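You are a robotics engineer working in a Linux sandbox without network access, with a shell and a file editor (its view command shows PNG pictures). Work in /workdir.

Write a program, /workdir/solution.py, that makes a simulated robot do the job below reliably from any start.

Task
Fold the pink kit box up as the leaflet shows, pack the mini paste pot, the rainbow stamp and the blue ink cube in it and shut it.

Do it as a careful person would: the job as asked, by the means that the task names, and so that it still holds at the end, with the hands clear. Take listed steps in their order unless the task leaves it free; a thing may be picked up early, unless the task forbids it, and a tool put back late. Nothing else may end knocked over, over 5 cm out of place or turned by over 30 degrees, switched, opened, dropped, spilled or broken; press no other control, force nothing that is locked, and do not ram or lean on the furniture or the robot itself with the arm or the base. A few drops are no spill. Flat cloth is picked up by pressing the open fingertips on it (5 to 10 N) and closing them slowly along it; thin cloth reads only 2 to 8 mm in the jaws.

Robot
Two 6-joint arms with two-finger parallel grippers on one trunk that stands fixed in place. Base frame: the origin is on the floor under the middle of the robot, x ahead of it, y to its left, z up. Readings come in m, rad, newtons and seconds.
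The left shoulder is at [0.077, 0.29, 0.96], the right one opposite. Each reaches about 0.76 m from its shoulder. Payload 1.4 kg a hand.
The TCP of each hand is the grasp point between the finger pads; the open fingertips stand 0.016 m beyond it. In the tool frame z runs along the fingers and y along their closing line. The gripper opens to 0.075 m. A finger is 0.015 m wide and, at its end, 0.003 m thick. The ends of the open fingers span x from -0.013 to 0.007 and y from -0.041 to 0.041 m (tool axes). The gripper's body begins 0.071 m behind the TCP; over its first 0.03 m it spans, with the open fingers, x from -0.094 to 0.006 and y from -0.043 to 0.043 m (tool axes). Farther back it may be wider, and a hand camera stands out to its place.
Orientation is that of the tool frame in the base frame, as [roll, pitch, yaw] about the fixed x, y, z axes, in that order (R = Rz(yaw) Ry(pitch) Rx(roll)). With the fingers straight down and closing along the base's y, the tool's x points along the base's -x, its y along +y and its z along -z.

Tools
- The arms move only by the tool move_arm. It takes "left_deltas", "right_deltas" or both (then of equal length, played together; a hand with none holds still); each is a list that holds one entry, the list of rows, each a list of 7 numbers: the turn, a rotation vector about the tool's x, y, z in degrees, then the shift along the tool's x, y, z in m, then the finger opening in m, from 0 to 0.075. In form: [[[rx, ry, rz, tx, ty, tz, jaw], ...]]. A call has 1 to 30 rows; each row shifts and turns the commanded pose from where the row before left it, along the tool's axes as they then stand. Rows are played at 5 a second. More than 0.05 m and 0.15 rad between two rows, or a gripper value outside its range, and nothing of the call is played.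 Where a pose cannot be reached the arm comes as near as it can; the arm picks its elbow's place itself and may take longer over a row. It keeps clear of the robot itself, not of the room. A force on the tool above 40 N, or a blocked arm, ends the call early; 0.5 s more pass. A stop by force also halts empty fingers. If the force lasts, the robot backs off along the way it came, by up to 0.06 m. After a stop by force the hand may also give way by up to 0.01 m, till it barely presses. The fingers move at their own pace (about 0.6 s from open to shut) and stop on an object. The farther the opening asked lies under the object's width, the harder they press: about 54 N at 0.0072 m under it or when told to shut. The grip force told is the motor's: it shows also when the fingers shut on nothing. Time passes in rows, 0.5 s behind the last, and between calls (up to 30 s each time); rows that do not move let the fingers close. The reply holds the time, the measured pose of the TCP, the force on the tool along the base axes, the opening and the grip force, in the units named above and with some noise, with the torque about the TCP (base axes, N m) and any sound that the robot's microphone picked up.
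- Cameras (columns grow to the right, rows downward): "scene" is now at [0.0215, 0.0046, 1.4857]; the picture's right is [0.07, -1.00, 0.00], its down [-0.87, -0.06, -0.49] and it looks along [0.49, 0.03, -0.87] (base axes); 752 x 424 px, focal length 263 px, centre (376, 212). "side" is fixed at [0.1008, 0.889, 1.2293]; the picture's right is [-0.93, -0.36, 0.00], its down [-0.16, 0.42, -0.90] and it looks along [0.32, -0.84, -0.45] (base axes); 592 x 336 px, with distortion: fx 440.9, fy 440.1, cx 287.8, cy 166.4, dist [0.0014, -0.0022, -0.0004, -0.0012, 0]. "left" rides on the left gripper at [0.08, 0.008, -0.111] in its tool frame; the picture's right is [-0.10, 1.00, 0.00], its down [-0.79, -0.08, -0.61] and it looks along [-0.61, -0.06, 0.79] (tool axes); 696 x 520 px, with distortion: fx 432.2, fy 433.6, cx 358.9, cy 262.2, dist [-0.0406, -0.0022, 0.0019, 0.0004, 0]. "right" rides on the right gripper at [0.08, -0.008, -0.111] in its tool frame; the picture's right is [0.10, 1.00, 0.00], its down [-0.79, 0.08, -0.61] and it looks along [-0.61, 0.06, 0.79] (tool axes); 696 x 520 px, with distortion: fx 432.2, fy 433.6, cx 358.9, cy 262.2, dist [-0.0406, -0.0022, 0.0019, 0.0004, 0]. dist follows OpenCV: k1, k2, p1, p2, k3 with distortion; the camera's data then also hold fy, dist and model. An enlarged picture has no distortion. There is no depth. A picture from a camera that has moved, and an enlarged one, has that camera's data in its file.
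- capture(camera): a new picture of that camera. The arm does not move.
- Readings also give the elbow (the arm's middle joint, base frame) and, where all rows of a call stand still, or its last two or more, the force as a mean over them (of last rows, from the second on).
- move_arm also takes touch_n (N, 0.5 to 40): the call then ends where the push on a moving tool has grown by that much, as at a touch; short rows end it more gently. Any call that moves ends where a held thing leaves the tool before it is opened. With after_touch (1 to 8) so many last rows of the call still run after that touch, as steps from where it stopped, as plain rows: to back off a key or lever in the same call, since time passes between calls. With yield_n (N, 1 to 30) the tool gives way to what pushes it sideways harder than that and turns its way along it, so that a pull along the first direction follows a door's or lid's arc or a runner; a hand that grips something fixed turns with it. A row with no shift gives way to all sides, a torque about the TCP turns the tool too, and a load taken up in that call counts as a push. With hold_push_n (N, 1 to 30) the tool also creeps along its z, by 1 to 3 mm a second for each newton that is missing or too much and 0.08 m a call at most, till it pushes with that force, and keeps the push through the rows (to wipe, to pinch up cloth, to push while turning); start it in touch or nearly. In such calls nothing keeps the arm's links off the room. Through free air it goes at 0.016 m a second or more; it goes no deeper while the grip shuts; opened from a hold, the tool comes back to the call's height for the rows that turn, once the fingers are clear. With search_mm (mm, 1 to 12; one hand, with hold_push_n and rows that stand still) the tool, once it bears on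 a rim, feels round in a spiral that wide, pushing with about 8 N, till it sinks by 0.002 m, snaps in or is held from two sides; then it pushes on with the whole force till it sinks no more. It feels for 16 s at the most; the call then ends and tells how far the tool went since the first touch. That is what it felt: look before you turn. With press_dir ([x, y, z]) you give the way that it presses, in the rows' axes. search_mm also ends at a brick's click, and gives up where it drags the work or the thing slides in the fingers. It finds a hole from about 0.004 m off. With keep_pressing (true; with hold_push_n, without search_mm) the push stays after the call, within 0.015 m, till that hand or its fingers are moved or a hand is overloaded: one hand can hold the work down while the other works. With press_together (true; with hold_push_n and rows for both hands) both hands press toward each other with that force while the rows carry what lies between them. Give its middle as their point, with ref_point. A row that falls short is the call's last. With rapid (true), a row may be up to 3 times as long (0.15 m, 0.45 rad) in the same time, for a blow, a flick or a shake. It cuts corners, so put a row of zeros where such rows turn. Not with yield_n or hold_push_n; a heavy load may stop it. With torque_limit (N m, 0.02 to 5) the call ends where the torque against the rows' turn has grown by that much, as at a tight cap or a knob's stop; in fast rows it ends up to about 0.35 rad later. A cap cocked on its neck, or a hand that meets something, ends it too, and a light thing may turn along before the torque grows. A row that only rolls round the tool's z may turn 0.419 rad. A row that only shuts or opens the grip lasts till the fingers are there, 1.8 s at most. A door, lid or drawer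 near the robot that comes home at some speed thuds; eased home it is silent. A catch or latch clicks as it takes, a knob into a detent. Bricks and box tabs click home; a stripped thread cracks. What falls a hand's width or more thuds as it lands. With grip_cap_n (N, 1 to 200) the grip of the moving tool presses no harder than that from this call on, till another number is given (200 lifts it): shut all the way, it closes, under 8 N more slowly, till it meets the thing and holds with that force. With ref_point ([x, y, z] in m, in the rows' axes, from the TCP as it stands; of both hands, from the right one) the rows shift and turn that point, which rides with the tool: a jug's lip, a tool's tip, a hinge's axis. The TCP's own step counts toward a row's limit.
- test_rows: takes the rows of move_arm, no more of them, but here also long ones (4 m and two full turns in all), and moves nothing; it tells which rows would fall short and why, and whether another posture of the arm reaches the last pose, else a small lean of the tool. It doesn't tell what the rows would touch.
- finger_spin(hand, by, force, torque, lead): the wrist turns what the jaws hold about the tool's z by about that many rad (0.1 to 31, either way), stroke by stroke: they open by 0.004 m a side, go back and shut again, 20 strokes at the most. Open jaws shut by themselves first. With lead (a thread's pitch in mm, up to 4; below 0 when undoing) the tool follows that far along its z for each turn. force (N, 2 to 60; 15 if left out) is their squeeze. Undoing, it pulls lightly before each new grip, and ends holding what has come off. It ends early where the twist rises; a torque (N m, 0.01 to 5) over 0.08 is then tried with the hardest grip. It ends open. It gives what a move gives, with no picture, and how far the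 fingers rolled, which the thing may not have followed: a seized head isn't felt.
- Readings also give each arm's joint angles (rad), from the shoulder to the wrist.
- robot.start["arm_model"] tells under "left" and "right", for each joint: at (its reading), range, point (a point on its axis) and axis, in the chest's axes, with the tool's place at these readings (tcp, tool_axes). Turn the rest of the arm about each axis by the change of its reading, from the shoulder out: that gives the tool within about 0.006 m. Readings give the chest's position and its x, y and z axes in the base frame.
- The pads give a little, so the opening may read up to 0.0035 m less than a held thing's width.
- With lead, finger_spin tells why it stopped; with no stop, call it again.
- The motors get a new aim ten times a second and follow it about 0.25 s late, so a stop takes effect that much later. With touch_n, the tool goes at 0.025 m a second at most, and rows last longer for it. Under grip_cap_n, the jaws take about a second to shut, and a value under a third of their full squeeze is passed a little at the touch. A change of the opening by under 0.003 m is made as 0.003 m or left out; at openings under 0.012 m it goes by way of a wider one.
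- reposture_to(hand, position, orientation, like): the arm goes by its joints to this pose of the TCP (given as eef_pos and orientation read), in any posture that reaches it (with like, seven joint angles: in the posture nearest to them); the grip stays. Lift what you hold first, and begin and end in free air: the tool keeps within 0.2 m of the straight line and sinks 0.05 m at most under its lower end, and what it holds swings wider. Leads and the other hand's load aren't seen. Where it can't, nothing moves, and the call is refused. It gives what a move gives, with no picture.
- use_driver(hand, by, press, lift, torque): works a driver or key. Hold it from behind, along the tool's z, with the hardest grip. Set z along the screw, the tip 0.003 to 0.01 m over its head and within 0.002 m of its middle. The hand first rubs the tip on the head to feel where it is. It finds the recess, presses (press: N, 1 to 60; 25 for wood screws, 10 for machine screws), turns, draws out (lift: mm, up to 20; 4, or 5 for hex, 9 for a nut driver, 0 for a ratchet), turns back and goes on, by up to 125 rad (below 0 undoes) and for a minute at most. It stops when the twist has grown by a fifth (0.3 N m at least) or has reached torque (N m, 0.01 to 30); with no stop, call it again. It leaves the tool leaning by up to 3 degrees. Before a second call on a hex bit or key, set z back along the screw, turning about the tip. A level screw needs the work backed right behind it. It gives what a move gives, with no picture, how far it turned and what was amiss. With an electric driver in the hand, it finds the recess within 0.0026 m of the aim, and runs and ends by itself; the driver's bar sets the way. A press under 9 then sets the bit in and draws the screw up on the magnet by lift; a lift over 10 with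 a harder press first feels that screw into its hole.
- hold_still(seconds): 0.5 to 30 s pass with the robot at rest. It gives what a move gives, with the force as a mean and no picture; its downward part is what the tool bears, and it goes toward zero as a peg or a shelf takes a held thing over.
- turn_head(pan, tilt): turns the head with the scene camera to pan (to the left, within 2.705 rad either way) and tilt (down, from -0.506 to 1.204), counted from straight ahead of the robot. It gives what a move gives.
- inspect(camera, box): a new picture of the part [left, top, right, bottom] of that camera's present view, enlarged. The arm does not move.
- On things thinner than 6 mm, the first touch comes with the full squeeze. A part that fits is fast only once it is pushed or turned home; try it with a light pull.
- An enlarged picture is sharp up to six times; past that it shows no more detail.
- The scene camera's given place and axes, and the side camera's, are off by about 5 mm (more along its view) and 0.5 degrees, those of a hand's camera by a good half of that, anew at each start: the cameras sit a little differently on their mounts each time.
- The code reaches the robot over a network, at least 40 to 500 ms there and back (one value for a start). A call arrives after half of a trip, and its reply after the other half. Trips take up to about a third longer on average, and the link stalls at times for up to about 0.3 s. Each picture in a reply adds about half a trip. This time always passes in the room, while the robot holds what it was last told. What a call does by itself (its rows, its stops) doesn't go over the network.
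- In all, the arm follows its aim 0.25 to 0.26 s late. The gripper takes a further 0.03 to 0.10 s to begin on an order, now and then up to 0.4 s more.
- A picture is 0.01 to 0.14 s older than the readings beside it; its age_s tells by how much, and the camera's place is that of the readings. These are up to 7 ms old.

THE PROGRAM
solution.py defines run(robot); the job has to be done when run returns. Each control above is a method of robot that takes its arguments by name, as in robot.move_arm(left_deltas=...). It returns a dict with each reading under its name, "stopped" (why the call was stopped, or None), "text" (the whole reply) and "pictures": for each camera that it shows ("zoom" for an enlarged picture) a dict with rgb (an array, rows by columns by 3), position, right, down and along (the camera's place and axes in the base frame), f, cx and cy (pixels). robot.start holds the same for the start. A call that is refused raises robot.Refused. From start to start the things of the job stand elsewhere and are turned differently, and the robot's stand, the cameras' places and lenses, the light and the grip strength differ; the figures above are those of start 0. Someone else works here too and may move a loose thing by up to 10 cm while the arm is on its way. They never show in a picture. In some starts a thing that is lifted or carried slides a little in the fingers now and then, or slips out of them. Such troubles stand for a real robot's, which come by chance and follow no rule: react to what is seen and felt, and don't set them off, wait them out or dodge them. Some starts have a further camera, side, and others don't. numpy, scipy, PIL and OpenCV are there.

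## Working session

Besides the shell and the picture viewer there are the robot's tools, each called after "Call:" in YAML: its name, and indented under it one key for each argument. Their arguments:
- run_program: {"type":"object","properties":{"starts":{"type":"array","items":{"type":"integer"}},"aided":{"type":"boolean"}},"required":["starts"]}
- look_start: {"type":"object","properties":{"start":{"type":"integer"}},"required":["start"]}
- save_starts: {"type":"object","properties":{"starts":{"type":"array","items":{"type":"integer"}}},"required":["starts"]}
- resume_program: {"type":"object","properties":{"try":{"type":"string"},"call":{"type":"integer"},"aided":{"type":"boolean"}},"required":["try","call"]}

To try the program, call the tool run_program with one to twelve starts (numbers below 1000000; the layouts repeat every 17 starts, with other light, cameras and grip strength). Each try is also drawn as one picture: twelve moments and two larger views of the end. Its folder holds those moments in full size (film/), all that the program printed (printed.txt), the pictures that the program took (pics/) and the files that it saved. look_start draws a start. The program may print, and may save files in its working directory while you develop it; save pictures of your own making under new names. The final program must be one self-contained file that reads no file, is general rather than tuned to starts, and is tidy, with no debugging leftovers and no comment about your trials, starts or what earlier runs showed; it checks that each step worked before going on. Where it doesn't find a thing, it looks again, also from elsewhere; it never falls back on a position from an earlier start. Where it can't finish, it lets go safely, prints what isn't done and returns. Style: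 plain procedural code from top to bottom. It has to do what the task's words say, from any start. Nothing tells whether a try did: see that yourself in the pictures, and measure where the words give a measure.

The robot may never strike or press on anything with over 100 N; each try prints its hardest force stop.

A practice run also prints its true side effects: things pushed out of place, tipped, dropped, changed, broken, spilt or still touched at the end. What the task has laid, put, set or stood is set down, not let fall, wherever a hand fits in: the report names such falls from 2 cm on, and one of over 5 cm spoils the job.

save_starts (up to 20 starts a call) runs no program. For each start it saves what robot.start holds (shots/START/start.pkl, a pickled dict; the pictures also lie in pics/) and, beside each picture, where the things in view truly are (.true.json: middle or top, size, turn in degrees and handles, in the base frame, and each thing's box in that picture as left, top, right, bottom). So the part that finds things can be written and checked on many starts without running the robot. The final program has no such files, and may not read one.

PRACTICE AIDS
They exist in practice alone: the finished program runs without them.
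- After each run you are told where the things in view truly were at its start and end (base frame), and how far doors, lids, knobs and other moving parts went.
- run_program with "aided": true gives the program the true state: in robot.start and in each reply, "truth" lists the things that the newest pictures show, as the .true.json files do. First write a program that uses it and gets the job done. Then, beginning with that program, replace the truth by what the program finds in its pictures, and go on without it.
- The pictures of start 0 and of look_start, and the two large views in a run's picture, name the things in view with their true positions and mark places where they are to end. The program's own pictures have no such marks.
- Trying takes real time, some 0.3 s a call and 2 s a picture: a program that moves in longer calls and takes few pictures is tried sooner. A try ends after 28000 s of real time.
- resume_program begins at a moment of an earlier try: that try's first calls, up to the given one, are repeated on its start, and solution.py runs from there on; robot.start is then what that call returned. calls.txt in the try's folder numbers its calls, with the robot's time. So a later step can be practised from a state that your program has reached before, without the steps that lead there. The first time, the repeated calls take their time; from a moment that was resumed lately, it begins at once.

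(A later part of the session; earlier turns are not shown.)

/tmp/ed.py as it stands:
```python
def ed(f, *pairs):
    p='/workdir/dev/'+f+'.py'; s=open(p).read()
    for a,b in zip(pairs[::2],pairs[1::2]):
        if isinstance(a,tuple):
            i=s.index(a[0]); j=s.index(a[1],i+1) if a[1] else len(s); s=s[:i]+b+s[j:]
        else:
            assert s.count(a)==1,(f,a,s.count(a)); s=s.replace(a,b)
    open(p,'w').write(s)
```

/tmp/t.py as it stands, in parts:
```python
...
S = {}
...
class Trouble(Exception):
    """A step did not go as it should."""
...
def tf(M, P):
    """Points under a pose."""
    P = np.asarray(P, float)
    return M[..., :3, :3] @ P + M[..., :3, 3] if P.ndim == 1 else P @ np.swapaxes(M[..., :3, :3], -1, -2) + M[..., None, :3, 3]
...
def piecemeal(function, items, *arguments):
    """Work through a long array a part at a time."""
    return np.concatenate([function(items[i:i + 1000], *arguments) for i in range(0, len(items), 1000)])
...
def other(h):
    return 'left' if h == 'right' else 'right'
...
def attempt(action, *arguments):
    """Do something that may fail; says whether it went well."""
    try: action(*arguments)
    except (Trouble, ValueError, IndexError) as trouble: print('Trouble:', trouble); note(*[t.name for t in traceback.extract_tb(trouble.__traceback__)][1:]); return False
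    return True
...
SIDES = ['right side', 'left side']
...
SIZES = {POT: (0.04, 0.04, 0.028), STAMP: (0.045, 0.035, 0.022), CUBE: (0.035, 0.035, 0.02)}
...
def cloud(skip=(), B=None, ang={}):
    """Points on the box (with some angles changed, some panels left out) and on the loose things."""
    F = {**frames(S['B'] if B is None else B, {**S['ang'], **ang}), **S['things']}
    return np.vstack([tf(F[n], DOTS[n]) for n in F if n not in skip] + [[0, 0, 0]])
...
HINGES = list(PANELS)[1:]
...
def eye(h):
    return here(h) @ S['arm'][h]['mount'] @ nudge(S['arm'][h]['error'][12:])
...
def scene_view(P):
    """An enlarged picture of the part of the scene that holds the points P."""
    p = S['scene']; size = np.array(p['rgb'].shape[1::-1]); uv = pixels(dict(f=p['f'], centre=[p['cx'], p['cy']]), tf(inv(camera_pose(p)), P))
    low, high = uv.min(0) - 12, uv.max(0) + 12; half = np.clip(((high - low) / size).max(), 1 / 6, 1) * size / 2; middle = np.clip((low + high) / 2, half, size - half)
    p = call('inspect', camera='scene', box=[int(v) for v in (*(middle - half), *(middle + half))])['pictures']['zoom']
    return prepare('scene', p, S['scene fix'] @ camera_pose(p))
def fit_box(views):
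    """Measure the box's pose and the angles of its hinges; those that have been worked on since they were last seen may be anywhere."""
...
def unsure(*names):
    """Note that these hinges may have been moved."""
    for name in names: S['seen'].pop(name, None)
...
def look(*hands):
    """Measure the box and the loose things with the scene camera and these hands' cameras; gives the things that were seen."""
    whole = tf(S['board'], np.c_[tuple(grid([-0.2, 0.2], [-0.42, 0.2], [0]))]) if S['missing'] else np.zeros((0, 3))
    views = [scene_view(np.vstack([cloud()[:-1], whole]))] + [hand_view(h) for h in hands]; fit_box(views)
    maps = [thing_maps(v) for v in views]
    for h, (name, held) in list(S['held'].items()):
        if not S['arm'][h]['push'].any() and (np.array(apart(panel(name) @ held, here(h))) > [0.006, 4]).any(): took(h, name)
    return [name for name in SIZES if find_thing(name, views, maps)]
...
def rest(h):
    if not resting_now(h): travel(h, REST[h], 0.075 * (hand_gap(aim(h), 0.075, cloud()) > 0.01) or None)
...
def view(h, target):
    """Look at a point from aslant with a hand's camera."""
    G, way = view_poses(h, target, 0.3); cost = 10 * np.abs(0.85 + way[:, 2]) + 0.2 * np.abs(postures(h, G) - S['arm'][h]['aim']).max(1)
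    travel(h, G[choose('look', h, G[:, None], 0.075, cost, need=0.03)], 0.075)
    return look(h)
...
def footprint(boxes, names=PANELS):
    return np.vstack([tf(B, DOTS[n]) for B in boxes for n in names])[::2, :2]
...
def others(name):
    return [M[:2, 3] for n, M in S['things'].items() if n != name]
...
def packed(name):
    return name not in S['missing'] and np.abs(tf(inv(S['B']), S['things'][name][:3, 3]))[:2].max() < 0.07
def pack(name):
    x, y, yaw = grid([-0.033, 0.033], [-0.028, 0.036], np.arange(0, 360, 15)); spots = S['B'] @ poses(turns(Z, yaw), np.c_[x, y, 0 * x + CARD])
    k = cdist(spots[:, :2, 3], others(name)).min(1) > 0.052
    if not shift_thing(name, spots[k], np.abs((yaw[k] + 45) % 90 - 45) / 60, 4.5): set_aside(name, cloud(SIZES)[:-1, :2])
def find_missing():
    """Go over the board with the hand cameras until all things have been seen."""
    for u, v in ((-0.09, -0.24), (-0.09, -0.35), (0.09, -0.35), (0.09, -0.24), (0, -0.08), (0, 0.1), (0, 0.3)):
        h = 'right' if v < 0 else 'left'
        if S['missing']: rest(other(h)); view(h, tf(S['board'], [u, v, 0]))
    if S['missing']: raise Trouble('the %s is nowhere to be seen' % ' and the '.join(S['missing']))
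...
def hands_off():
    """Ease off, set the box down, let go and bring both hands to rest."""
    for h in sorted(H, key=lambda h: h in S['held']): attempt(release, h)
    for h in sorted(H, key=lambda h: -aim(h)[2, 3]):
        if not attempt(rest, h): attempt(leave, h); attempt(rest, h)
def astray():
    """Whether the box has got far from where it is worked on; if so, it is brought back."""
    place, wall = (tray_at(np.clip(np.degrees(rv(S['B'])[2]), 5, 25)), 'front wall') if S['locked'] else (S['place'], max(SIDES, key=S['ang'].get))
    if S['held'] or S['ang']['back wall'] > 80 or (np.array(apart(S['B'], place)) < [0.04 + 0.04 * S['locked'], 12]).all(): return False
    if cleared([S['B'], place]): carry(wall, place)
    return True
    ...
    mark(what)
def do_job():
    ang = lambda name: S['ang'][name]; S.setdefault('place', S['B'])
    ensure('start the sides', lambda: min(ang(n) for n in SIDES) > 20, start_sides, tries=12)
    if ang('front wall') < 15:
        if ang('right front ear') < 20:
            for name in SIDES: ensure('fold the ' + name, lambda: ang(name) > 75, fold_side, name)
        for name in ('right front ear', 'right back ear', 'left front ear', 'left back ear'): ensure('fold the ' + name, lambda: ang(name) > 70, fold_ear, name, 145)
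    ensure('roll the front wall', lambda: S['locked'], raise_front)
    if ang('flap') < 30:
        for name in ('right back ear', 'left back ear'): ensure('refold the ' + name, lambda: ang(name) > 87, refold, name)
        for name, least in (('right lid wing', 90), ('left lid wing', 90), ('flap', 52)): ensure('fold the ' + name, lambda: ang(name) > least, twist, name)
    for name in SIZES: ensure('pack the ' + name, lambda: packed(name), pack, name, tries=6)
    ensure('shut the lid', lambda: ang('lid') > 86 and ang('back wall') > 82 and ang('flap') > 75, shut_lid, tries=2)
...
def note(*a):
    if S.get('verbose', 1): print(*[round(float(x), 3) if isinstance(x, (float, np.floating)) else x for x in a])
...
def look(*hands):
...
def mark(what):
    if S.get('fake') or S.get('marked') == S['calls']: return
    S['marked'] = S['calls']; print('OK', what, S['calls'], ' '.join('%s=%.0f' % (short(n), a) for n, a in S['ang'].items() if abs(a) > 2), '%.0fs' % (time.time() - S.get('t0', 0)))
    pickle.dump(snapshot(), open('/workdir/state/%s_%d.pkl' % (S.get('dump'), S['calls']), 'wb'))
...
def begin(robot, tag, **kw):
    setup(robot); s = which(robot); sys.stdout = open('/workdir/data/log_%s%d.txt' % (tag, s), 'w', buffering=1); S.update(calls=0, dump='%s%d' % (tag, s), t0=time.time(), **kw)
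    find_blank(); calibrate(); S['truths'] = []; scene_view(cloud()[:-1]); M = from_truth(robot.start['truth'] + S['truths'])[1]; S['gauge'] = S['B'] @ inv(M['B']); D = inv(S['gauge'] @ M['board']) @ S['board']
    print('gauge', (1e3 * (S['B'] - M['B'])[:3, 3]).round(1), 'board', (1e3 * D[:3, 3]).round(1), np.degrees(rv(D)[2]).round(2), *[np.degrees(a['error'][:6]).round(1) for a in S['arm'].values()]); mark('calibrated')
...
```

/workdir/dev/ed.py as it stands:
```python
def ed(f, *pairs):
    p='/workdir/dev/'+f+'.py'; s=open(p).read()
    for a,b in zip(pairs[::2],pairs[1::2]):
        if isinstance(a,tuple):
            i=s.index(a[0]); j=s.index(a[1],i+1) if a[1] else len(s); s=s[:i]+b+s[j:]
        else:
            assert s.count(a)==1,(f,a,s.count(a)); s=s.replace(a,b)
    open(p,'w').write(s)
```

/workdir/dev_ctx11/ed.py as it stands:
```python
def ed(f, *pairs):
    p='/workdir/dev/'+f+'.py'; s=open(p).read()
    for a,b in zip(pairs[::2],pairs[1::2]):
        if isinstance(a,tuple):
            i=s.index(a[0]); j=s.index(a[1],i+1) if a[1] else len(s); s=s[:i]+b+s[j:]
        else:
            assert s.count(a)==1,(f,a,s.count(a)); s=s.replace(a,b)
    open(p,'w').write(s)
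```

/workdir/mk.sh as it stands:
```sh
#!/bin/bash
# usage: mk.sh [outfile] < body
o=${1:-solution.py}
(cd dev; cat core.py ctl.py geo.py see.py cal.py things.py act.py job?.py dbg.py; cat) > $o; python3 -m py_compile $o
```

```bash
cd /workdir/dev; python3 - <<'E'
from ed import ed
ed('job5', "rest(h); was = S['B']; look()", "rest(h); was = S['B']; fit_box([scene_view(cloud()[:-1])])",
('def ensure(', ''), '''def ensure(what, done, tries, step, *arguments):
    """Do a step, take the hands away and look, until it is seen to be done; each new try goes a somewhat different way."""
    def go():
        if S['missing']: find_missing()
        elif step is start_sides or not astray(): step(*arguments)
    S['again'] = 0
    for _ in range(tries):
        if done(): break
        note('==', what); went_well = attempt(go); S['again'] += not went_well or step not in (start_sides, pack)
        if not went_well: unsure(*HINGES)
        hands_off(); attempt(look, *H)
    if not done(): raise Trouble('could not ' + what)
    mark(what)
def past(name, deg, slack=0):
    """A check that a panel stands at more than an angle; it asks for less after each try."""
    return lambda: S['ang'][name] > deg - slack * S['again']
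def is_shut():
    return all(S['ang'][name] > deg for name, deg in (('back wall', 82), ('lid', 86), ('flap', 45), ('left lid wing', 45), ('right lid wing', 45)))
def steps():
    """The job: what each step is to do, the check for it, how often it may be tried, and the step itself."""
    return [('give both sides their first bend', lambda: min(S['ang'][n] for n in SIDES) > 20, 14, start_sides),
            *[('fold the ' + n, past(n, 76, 1), 4, fold_side, n) for n in SIDES],
            *[('fold the ' + n, past(n, 72, 2), 4, fold_ear, n, 145) for n in ('right front ear', 'right back ear', 'left front ear', 'left back ear')],
            ('roll and lock the front wall', lambda: S['locked'], 5, raise_front),
            *[('set the %s square' % n, past(n, 86, 2), 4, refold, n) for n in ('right back ear', 'left back ear')],
            *[('fold the ' + n, past(n, deg, 2), 4, twist, n) for n, deg in (('right lid wing', 90), ('left lid wing', 90), ('flap', 54))],
            ('pack the pot, the stamp and the cube', lambda: all(map(packed, SIZES)), 16, pack),
            ('shut the lid', is_shut, 4, shut_lid)]
def do_job(todo):
    """Work the steps off, and say which are left if one cannot be done."""
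    while todo and attempt(ensure, *todo[0]): todo.pop(0)
    if todo: hands_off(); print('Not done:', '; '.join(step[0] for step in todo))
''')
ed('job2', "def pack(name):\n", '''def pack():
    """Put the next thing into the tray, or first bring it nearer if no hand can do that in one go."""
    name = next(name for name in SIZES if not packed(name))
''', "if S['missing']: rest(other(h)); view(h, tf(S['board'], [u, v, 0]))", "if S['missing']: rest(other(h)); attempt(view, h, tf(S['board'], [u, v, 0]))")
ed('ctl', "(Trouble, ValueError, IndexError)", "(Trouble, ValueError, LookupError)")
ed('dbg', "S['marked'] = S['calls']; print", "S['marked'] = S['calls']; S['step'] = what; print",
"def guard(", "def rest_of(what=None):\n    names = [s[0] for s in steps()]; return steps()[names.index(S['step']) + 1 if what is None else [what in n for n in names].index(True):]\ndef guard(")
E
cd ..; cat > dev/fresh.txt <<'E'
def run(robot):
    guard(lambda: (begin(robot, 'h', reps=['shut', 'open', 'pressed']), do_job(steps())))
E
sed -i 's/do_job()/do_job(steps())/' dev/all.txt; ./mk.sh /tmp/t.py < dev/all.txt; cat /tmp/mem.py | head -5; export OMP_NUM_THREADS=1; python3 /tmp/mem.py python3 /tmp/t.py '[0,1,2,3,4,5,6,7,8]' > /tmp/o1 & python3 /tmp/mem.py python3 /tmp/t.py '[9,10,11,12,13,14,15,16]' > /tmp/o2; wait; cat /tmp/o[12] | cut -c1-200; ./mk.sh /tmp/r.py < dev/replay.txt; python3 /tmp/mem.py python3 /tmp/r.py 'g10_0029,g10_005*'
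```

```text
import subprocess,resource,sys
subprocess.run(sys.argv[1:]); print('peak MB', resource.getrusage(resource.RUSAGE_CHILDREN).ru_maxrss//1024)
-- 0 ++++++++++++++++14s 2926
-- 1 ++++++++++++++++12s 2707
-- 2 ++++++++++++++++13s 2981
-- 3 ++++++++++++++++13s 3030
-- 4 ++++++++++++++++14s 3028
-- 5 ++++++++++++++++14s 2856
-- 6 ++++++++++++++++14s 2944
-- 7 ++++++++++++++++12s 2769
-- 8 ++++++++++++++++13s 2838
peak MB 458
-- 9 ++++++++++++++++12s 2722
-- 10 ++++++++++++++peak MB 458
0 bad of 3 2.7 s each
peak MB 230Traceback (most recent call last):
  File "/tmp/t.py", line 142, in call
    try: reply = getattr(S['robot'], control)(**arguments)
                 ~~~~~~~^^^^^^^^^^^^^^^^^^^^^
AttributeError: 'Fake' object has no attribute 'reposture_to'

During handling of the above exception, another exception occurred:

Traceback (most recent call last):
  File "/tmp/t.py", line 1425, in <module>
    try: rest('left'); rest('right'); do_job(steps())
                                      ~~~~~~^^^^^^^^^
  File "/tmp/t.py", line 1311, in do_job
    while todo and attempt(ensure, *todo[0]): todo.pop(0)
                   ~~~~~~~^^^^^^^^^^^^^^^^^^
  File "/tmp/t.py", line 148, in attempt
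    try: action(*arguments)
         ~~~~~~^^^^^^^^^^^^
  File "/tmp/t.py", line 1291, in ensure
    hands_off(); attempt(look, *H)
    ~~~~~~~~~^^
  File "/tmp/t.py", line 1274, in hands_off
    if not attempt(rest, h): attempt(leave, h); attempt(rest, h)
           ~~~~~~~^^^^^^^^^
  File "/tmp/t.py", line 148, in attempt
    try: action(*arguments)
         ~~~~~~^^^^^^^^^^^^
  File "/tmp/t.py", line 740, in rest
    if not resting_now(h): travel(h, REST[h], 0.075 * (hand_gap(aim(h), 0.075, cloud()) > 0.01) or None)
                           ~~~~~~^^^^^^^^^^^^^^^^^^^^^^^^^^^^^^^^^^^^^^^^^^^^^^^^^^^^^^^^^^^^^^^^^^^^^^^
  File "/tmp/t.py", line 726, in travel
    try: return swing(h, way, jaw)
                ~~~~~^^^^^^^^^^^^^
  File "/tmp/t.py", line 221, in swing
    if (np.abs(lag(a)) > 1.6 * BAND + 0.01).any() and not S['arm'][other(h)]['push'].any(): attempt(anchor, h)
                                                                                            ~~~~~~~^^^^^^^^^^^
  File "/tmp/t.py", line 148, in attempt
    try: action(*arguments)
         ~~~~~~^^^^^^^^^^^^
  File "/tmp/t.py", line 200, in anchor
    take(call('reposture_to', hand=h, position=G[:3, 3].tolist(), orientation=turn.tolist(), like=np.insert(a['sent'], 2, 0).tolist())); note(np.degrees(lag(a)).round(1))
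         ~~~~^^^^^^^^^^^^^^^^^^^^^^^^^^^^^^^^^^^^^^^^^^^^^^^^^^^^^^^^^^^^^^^^^^^^^^^^^^^^^^^^^^^^^^^^^^^^^^^^^^^^^^^^^^^^^^^^^^^^^^^^^
  File "/tmp/t.py", line 143, in call
    except S['robot'].Refused as refusal: raise Trouble(refusal)
           ^^^^^^^^^^^^^^^^^^
AttributeError: 'Fake' object has no attribute 'Refused'
```

```bash
cd /workdir/dev; python3 - <<'E'
from ed import ed
ed('core', "def piecemeal(", 'def nearest(P, Q):\n    """How far each of the points P is from the nearest of Q."""\n    return KDTree(Q).query(P)[0]\ndef piecemeal(', "from scipy.spatial.distance", "from scipy.spatial import KDTree\nfrom scipy.spatial.distance")
ed('job2', "cdist(P, zone).min(1), cdist(P, others(name)).min(1)", "nearest(P, zone), nearest(P, others(name))", "cdist(P, [S['arm'][h]['point'][0, :2] for h in H]).min(1)", "nearest(P, [S['arm'][h]['point'][0, :2] for h in H])",
 "cdist([S['things'][name][:2, 3]], zone).min()", "nearest(S['things'][name][:2, 3], zone)", "cdist(spots[:, :2, 3], others(name)).min(1)", "nearest(spots[:, :2, 3], others(name))")
ed('job1', "(cdist(P.reshape(-1, 3)[:, :2], footprint([np.eye(4)])).min(1) < 0.041).reshape(len(B), -1).sum(1)", "(nearest(P[..., :2], footprint([np.eye(4)])) < 0.041).sum(1)")
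ed('act', "cdist(tf(G, [-0.03, 0, -0.11]), rival[::3, :3]).min(1)", "nearest(tf(G, [-0.03, 0, -0.11]), rival[::3, :3])")
ed('dbg', "global send, settle, dwell, check_grip", "global send, settle, dwell, check_grip, anchor", "settle = check_grip = ", "settle = check_grip = anchor = ")
E
cd ..; ./mk.sh /tmp/t.py < dev/all.txt; export OMP_NUM_THREADS=1; python3 /tmp/mem.py python3 /tmp/t.py '[0,1,2,3]' > /tmp/o1 & python3 /tmp/mem.py python3 /tmp/t.py '[10,11,12,13,14,15,16]' > /tmp/o2; wait; cat /tmp/o[12] | cut -c1-200; ./mk.sh < dev/fresh.txt; rm -f data/[de]*_0*.pkl state/[de][0-9]*; rm -rf runs/0[0-4]* runs/05[0-6]*
```

```text
-- 0 ++++++++++++++++13s 2926
-- 1 ++++++++++++++++12s 2707
-- 2 ++++++++++++++++13s 2981
-- 3 ++++++++++++++++13s 3030
peak MB 228
-- 10 ++++++++++++++++13s 3069
-- 11 ++++++++++++++++12s 2838
-- 12 ++++++++++++++++12s 2760
-- 13 ++++++++++++++++13s 3096
-- 14 ++++++++++++++++13s 3055
-- 15 ++++++++++++++++15s 2755
-- 16 ++++++++++++++++13s 2999
peak MB 227
```

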